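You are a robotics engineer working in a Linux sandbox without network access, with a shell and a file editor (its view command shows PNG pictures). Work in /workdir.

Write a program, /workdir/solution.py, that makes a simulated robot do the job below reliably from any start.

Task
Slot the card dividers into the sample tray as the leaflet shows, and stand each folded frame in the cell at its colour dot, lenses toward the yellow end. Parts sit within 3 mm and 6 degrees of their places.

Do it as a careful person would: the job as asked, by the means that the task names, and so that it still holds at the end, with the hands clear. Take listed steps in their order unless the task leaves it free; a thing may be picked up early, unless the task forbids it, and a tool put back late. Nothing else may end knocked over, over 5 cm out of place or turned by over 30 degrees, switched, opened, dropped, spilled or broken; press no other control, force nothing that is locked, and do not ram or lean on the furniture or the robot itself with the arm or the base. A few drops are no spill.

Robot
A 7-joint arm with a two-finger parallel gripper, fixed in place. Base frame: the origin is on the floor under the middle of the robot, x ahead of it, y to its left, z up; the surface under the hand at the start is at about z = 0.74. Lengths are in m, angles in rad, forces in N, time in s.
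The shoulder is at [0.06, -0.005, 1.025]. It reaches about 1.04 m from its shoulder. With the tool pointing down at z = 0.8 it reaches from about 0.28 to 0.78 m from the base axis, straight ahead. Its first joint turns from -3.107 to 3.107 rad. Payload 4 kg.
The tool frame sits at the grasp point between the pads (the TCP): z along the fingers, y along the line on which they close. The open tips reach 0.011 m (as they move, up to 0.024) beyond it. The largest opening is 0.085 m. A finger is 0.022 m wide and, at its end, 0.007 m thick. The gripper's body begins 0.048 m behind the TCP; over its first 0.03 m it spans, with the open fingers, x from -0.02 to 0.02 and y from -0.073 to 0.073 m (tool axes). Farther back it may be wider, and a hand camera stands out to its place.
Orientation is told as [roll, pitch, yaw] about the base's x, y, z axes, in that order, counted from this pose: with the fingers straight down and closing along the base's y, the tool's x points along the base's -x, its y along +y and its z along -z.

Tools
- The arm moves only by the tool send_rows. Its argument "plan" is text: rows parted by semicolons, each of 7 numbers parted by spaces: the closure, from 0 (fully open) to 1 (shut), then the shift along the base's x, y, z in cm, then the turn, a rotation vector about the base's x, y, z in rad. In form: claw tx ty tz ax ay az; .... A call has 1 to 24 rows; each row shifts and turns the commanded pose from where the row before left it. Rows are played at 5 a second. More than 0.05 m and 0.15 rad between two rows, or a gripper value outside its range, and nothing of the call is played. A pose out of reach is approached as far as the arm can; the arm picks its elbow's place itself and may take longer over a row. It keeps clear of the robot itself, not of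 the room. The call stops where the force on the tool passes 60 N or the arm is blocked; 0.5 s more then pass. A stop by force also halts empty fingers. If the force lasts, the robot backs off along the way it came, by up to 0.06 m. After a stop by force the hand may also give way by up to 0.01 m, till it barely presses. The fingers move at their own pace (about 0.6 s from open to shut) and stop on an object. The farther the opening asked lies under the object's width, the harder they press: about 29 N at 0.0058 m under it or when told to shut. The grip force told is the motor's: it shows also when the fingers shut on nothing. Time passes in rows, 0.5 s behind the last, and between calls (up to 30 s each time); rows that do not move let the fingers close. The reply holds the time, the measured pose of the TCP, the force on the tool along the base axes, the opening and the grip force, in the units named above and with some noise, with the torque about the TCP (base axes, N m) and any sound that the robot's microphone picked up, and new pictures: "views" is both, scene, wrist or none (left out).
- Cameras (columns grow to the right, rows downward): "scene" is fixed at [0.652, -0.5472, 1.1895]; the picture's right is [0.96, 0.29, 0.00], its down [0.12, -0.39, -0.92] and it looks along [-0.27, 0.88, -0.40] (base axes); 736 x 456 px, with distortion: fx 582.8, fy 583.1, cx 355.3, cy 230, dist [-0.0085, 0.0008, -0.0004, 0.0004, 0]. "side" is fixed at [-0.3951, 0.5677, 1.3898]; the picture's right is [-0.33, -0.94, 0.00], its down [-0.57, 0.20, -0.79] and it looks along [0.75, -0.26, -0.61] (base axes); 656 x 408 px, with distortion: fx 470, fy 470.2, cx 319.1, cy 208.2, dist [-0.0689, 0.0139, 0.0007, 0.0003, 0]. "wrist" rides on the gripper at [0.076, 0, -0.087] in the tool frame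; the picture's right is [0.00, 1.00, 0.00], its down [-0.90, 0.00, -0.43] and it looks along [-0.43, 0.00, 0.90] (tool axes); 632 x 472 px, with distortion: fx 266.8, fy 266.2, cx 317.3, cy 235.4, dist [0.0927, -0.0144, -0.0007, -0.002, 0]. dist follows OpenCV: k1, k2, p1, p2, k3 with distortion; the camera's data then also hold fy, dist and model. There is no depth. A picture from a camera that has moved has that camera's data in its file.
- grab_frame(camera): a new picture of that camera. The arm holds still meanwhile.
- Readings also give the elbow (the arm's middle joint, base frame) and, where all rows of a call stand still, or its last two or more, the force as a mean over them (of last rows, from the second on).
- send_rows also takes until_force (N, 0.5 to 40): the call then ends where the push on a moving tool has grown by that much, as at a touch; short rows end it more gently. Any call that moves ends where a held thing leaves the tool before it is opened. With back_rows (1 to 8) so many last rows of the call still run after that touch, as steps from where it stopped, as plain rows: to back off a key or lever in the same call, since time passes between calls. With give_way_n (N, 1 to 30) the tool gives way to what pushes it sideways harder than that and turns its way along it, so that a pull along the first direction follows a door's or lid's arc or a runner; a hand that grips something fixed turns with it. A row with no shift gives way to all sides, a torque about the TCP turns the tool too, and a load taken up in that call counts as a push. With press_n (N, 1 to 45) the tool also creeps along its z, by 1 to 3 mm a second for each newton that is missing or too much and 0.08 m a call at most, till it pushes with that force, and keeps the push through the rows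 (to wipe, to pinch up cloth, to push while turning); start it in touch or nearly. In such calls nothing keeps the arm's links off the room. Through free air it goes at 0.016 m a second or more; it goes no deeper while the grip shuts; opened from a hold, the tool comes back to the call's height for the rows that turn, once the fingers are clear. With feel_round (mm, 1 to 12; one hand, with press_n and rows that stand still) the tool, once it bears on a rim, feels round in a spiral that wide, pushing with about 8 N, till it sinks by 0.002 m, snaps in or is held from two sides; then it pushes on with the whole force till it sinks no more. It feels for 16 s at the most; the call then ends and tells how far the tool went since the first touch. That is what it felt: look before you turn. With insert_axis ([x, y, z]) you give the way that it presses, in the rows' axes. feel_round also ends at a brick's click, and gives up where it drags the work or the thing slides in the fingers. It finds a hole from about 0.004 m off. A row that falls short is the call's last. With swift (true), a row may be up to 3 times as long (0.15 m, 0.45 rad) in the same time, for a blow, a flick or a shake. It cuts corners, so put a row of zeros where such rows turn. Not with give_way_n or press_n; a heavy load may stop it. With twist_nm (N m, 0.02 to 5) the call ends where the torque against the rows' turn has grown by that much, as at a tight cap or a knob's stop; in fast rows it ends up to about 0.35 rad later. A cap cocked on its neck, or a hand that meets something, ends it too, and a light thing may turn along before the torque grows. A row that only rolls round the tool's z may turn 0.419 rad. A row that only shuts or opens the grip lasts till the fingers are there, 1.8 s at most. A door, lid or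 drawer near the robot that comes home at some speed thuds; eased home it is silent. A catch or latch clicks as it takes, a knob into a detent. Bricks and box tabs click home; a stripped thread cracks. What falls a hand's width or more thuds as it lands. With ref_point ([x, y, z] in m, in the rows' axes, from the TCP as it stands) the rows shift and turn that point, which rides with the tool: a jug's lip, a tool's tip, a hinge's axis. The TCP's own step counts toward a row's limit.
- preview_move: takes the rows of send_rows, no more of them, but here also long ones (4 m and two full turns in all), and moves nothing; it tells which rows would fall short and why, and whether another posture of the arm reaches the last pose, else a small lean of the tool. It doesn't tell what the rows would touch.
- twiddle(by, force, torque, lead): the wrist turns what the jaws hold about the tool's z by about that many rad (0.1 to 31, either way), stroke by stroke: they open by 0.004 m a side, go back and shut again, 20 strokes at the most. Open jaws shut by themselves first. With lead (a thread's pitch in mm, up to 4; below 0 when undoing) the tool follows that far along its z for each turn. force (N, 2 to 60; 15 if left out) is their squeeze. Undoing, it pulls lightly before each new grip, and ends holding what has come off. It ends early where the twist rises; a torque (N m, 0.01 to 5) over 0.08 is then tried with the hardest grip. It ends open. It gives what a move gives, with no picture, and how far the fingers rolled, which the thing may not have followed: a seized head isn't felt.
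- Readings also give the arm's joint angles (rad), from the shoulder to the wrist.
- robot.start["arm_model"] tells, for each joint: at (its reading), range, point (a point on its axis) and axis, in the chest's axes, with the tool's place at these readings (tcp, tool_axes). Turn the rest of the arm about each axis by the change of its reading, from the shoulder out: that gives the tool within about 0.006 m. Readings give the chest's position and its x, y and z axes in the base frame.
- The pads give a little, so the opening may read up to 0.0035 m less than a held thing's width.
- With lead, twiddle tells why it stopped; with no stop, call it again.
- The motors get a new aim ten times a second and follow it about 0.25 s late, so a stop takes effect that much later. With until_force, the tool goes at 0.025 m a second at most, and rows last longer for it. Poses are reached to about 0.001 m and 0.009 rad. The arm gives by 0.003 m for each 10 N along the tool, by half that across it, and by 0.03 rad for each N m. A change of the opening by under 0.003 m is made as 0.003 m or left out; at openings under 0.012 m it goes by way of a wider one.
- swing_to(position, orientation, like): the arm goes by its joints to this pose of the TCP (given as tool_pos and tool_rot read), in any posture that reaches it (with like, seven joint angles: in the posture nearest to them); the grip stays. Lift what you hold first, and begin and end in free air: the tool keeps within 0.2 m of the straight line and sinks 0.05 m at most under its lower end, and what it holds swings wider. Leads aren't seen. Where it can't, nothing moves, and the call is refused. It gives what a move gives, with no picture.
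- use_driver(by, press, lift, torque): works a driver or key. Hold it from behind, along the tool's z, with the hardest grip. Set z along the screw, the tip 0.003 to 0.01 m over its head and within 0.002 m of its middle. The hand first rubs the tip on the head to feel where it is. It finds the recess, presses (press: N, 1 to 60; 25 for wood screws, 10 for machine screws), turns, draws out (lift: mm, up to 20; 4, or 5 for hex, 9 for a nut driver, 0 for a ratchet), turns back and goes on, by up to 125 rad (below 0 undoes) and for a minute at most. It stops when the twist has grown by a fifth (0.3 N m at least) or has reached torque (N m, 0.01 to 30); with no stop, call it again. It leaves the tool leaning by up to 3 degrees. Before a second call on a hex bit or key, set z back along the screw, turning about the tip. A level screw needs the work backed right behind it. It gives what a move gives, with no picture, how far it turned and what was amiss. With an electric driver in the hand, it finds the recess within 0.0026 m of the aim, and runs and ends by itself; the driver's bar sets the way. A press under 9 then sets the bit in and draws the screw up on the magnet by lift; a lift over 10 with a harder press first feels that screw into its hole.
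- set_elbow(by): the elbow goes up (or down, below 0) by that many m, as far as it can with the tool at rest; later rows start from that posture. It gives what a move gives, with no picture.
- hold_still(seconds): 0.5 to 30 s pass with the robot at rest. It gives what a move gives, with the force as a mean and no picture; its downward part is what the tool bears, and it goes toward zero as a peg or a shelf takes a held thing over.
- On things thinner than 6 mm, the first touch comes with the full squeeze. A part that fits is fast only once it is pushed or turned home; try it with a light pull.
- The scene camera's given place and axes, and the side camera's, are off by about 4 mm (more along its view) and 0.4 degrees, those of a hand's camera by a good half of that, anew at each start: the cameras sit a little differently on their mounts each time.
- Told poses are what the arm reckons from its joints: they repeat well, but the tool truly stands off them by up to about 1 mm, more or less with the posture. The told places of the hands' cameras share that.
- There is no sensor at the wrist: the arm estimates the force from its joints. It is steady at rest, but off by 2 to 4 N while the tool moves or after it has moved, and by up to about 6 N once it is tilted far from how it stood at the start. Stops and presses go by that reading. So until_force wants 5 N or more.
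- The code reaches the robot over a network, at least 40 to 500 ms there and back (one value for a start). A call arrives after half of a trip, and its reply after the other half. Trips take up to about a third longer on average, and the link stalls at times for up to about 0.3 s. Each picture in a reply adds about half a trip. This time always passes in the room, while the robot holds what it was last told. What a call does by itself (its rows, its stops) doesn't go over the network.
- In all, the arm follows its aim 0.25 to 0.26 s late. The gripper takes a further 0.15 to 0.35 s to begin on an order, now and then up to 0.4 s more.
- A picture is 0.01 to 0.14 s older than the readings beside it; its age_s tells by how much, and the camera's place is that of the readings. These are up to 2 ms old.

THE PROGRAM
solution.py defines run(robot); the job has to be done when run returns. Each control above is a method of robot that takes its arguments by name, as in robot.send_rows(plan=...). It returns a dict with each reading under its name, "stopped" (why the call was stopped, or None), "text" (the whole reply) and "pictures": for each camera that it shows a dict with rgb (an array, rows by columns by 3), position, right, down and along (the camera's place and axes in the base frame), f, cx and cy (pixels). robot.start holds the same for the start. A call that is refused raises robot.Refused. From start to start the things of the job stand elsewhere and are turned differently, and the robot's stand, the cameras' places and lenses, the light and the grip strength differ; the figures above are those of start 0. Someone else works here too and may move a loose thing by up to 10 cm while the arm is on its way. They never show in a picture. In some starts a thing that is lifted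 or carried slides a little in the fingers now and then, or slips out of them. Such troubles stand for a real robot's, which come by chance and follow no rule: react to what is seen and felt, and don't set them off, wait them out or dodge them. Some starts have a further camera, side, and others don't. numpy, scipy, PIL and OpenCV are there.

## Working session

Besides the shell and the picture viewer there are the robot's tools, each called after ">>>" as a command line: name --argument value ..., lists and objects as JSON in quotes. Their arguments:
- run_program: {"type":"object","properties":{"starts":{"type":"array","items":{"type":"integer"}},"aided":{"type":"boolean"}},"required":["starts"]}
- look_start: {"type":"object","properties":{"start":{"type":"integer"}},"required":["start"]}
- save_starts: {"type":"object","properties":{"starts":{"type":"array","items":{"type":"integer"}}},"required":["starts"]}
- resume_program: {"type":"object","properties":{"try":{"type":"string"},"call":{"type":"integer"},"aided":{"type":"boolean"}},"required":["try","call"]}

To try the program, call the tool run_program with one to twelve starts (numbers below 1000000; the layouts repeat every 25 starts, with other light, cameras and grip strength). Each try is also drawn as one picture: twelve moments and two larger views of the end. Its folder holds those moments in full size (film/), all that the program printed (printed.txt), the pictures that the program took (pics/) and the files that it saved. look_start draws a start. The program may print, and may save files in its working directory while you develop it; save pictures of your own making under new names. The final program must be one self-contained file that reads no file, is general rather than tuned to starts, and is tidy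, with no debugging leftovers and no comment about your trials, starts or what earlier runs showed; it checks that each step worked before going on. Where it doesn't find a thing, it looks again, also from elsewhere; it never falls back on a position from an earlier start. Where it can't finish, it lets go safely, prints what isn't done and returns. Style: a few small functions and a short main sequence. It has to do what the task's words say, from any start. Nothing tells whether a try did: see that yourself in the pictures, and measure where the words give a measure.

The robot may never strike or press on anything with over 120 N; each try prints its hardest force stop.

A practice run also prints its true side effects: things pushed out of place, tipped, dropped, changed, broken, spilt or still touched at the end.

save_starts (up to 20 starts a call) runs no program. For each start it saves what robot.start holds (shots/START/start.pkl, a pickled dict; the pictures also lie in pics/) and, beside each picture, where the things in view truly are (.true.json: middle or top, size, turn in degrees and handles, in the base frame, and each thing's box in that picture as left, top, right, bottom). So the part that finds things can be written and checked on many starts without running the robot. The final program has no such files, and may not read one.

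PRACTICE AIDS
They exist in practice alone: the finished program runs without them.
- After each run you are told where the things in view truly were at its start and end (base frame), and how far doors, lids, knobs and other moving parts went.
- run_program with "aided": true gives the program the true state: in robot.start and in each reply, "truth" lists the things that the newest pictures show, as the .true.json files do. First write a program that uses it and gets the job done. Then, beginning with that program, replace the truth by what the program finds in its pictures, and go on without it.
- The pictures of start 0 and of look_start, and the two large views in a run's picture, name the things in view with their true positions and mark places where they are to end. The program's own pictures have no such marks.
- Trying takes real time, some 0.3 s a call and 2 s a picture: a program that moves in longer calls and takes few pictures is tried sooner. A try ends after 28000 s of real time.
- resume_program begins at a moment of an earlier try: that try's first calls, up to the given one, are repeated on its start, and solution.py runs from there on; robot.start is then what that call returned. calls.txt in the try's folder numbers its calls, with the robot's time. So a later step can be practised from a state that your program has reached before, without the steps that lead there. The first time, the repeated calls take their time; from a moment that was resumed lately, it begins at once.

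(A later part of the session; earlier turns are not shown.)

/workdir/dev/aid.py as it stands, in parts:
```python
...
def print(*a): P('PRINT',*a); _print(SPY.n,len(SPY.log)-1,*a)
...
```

View /workdir/v/m.jpg

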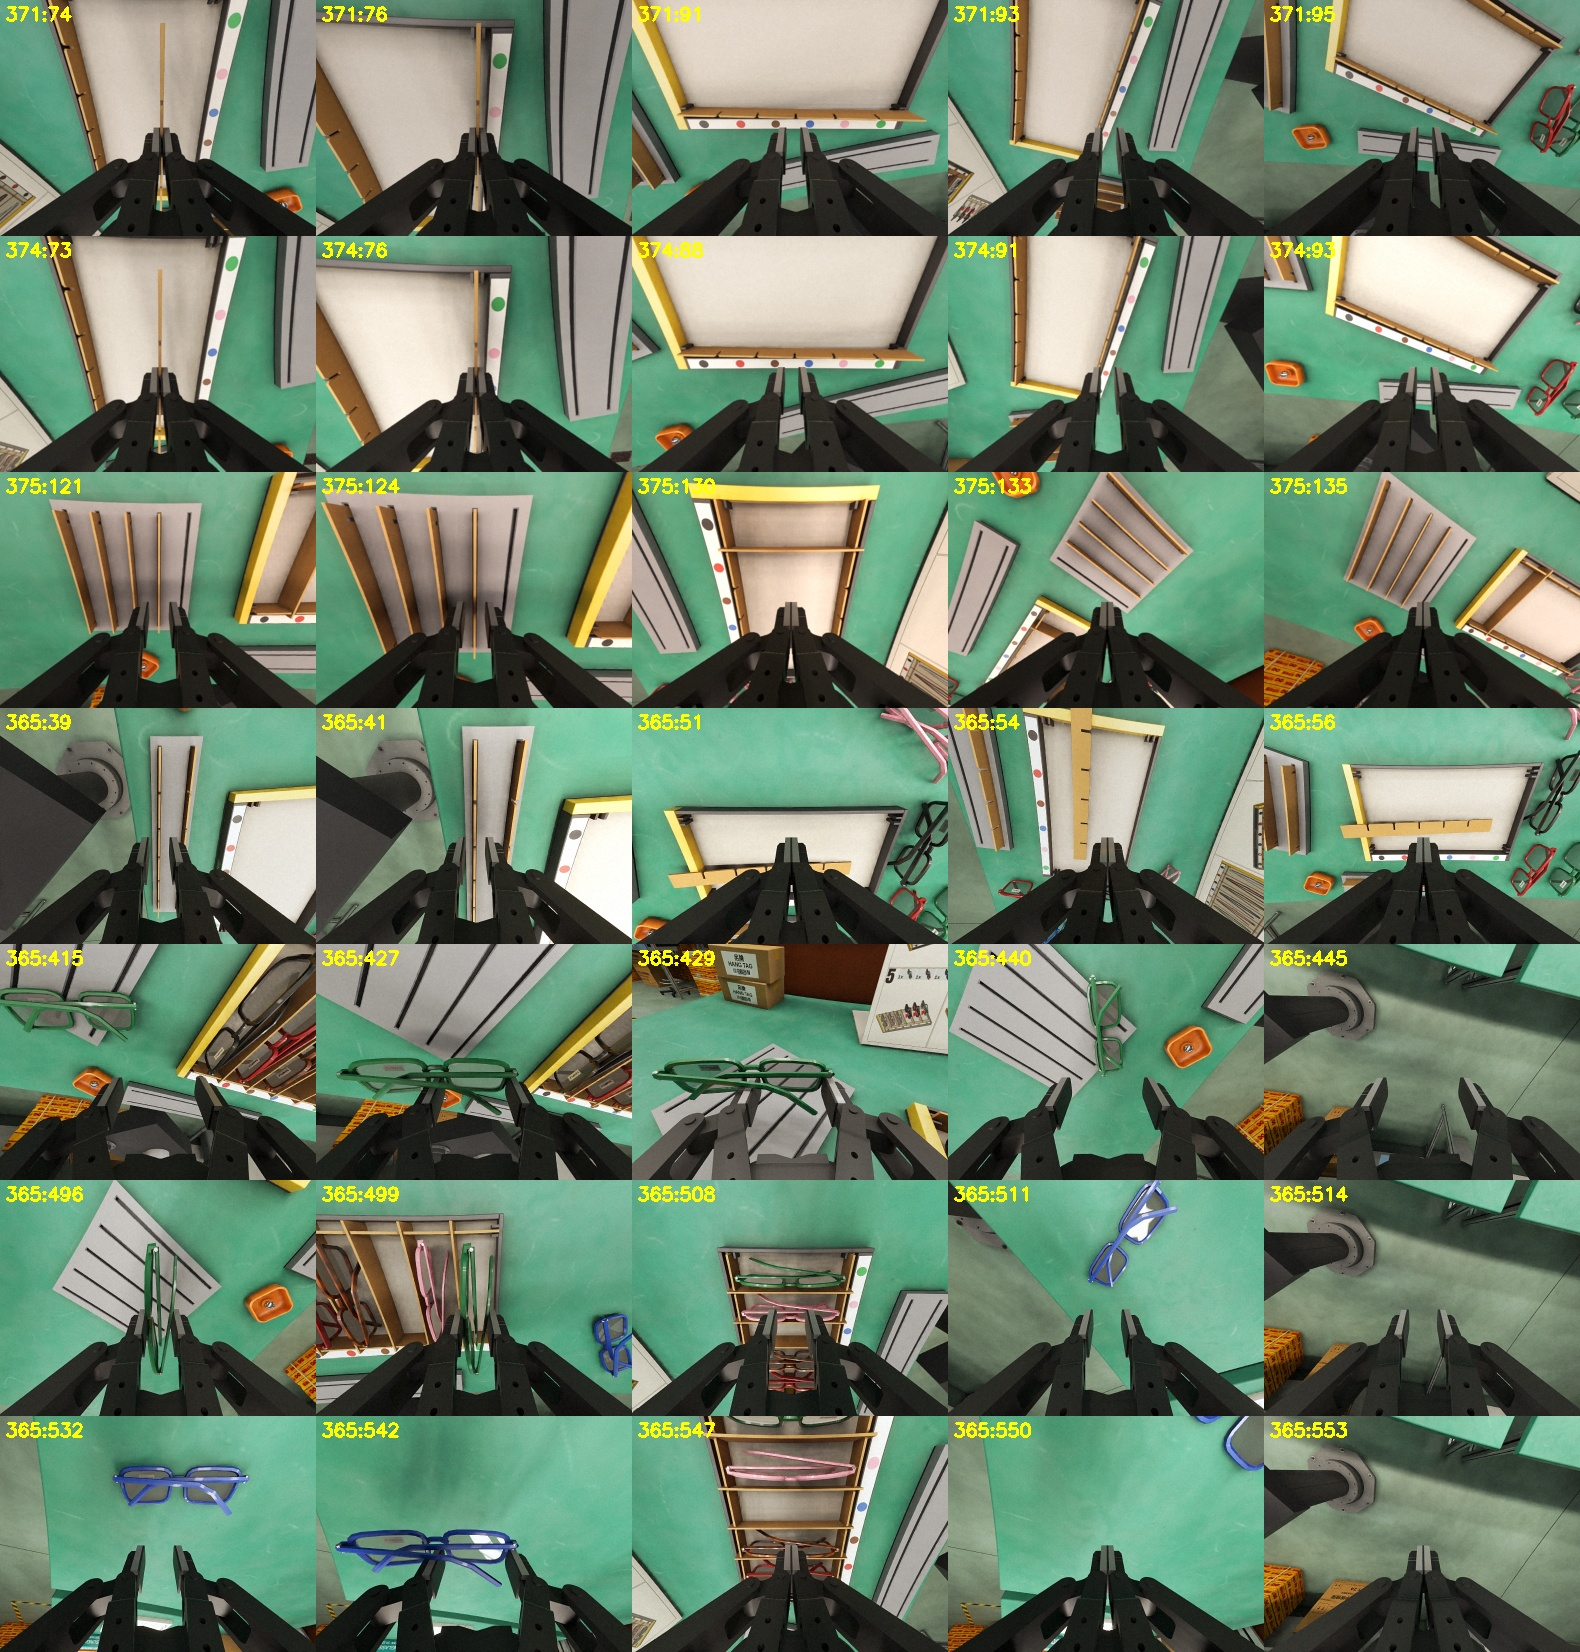

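```bash
cd /workdir && python3 - <<'EOF'
import cv2,numpy as np,glob,os
def row(run,centres,before,after):
    fs=sorted(glob.glob(f'runs/081_start{run}/pics/*_wrist.png')); ns=[int(os.path.basename(f)[:3]) for f in fs]; out=[]
    for c in centres:
        i=ns.index(c)
        for k in range(i-before,i+after):
            im=cv2.resize(cv2.imread(fs[k]),(316,236),interpolation=cv2.INTER_AREA); cv2.putText(im,f'{run}:{ns[k]}',(5,20),0,.6,(0,255,255),2); out.append(im)
    return out
ims=row(371,[93],3,2)+row(374,[91],3,2)+row(375,[133],3,2)+row(365,[54],3,2)+row(365,[445,514,553],4,1)
cv2.imwrite('v/m.jpg',np.vstack([np.hstack(ims[k:k+5]) for k in range(0,len(ims),5)]))
EOF
md5sum solution.py; grep -n -i "truth\|open(\|start [0-9]\|debug\|TODO" solution.py | head
```

```text
b0ebc9630fddf53aee921d60ed1f8c4a  solution.py
```

View /workdir/v/m.jpg

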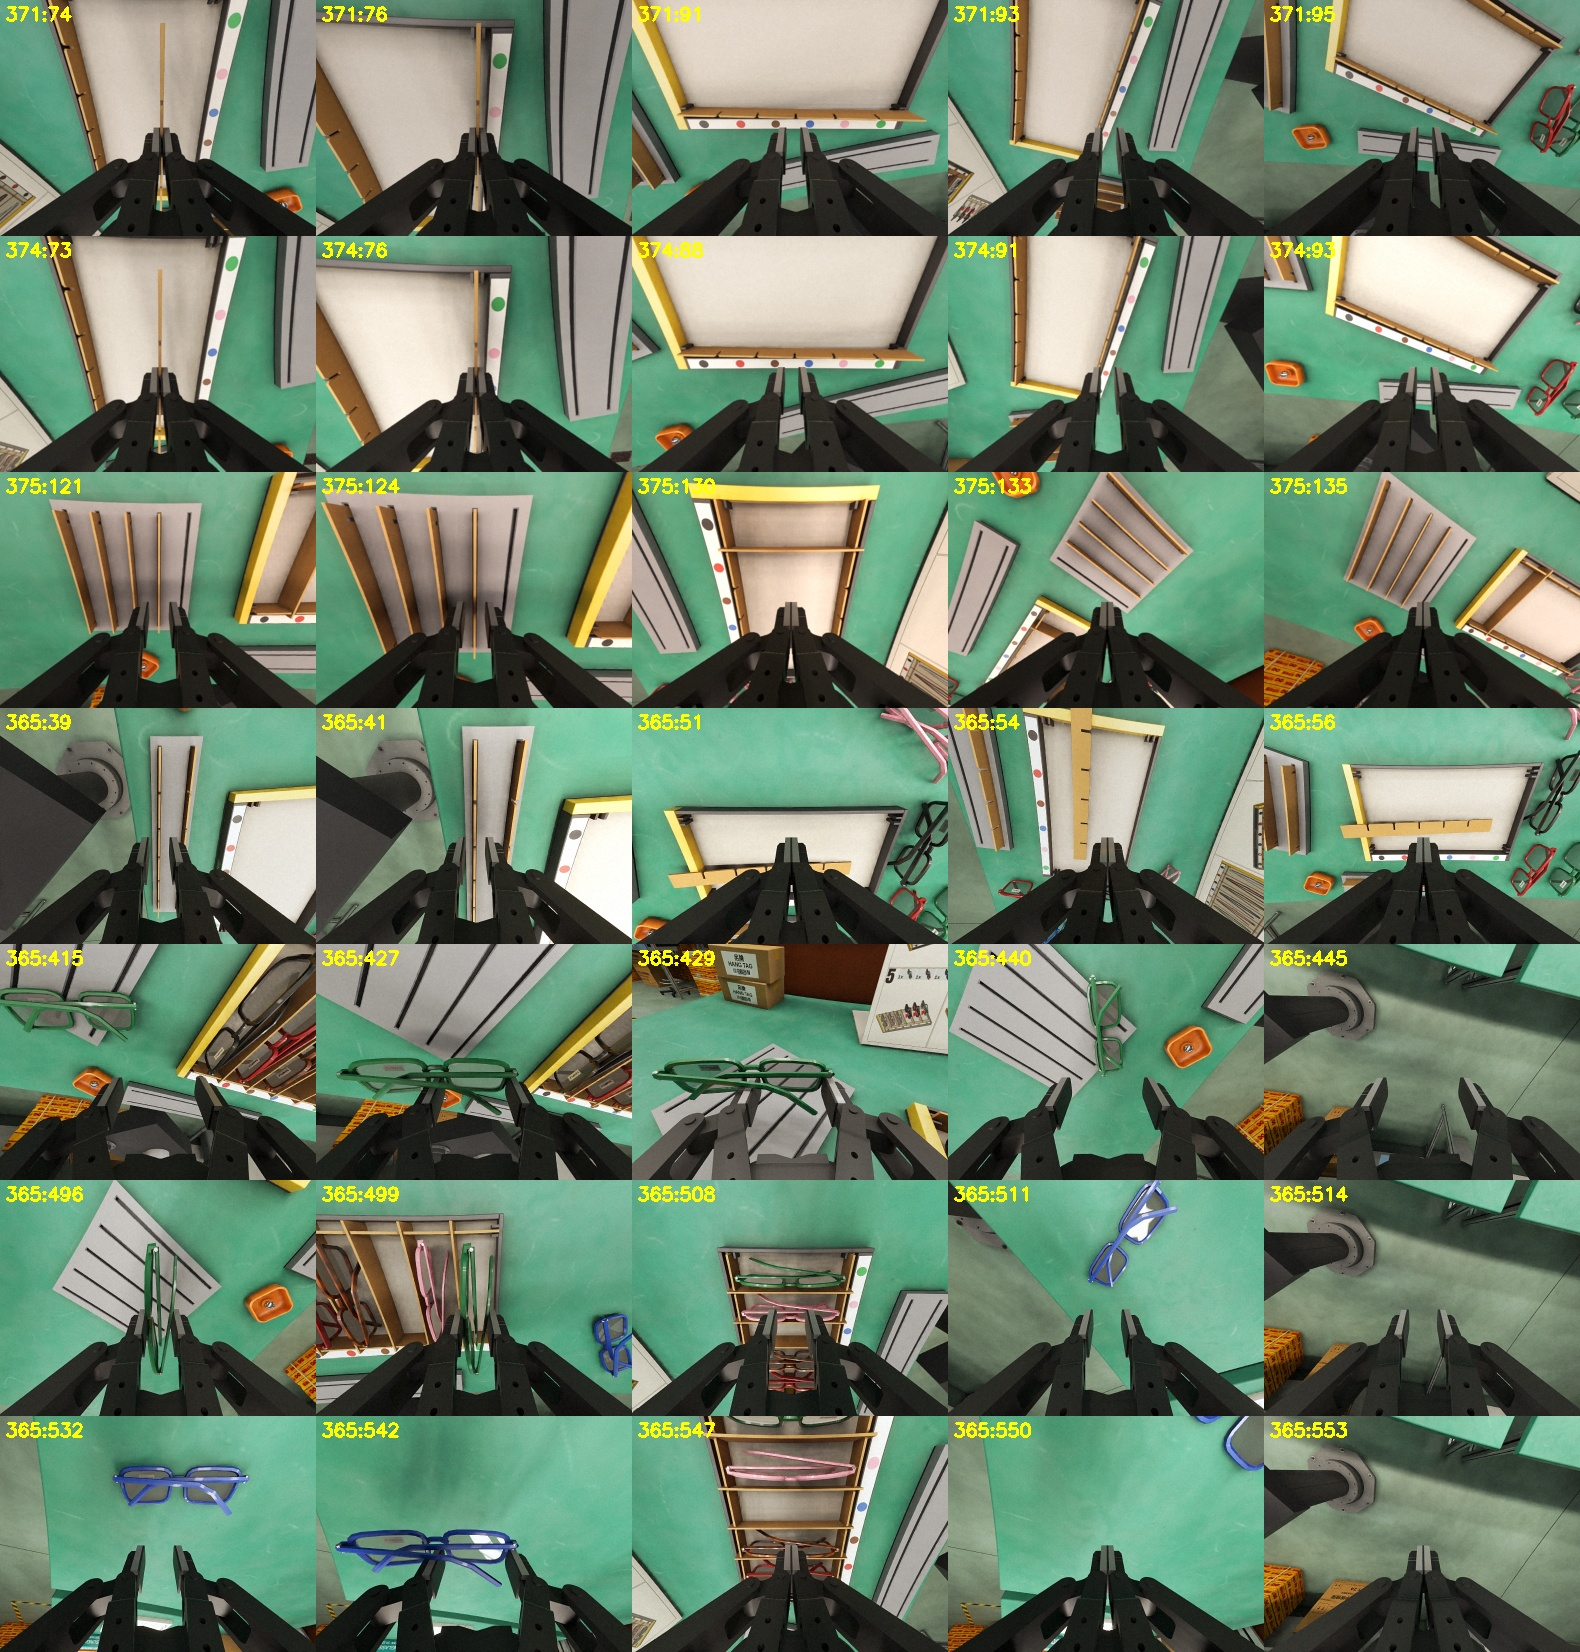

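```bash
cd /workdir && md5sum solution.py dev/solution_080.py && python3 -c "import ast;ast.parse(open('solution.py').read());print('parses')" && wc -l solution.py && grep -nE "open\(|np\.load|pickle|imread|imwrite|truth" solution.py | head
```

```text
b0ebc9630fddf53aee921d60ed1f8c4a  solution.py
b0ebc9630fddf53aee921d60ed1f8c4a  dev/solution_080.py
parses
1630 solution.py
```

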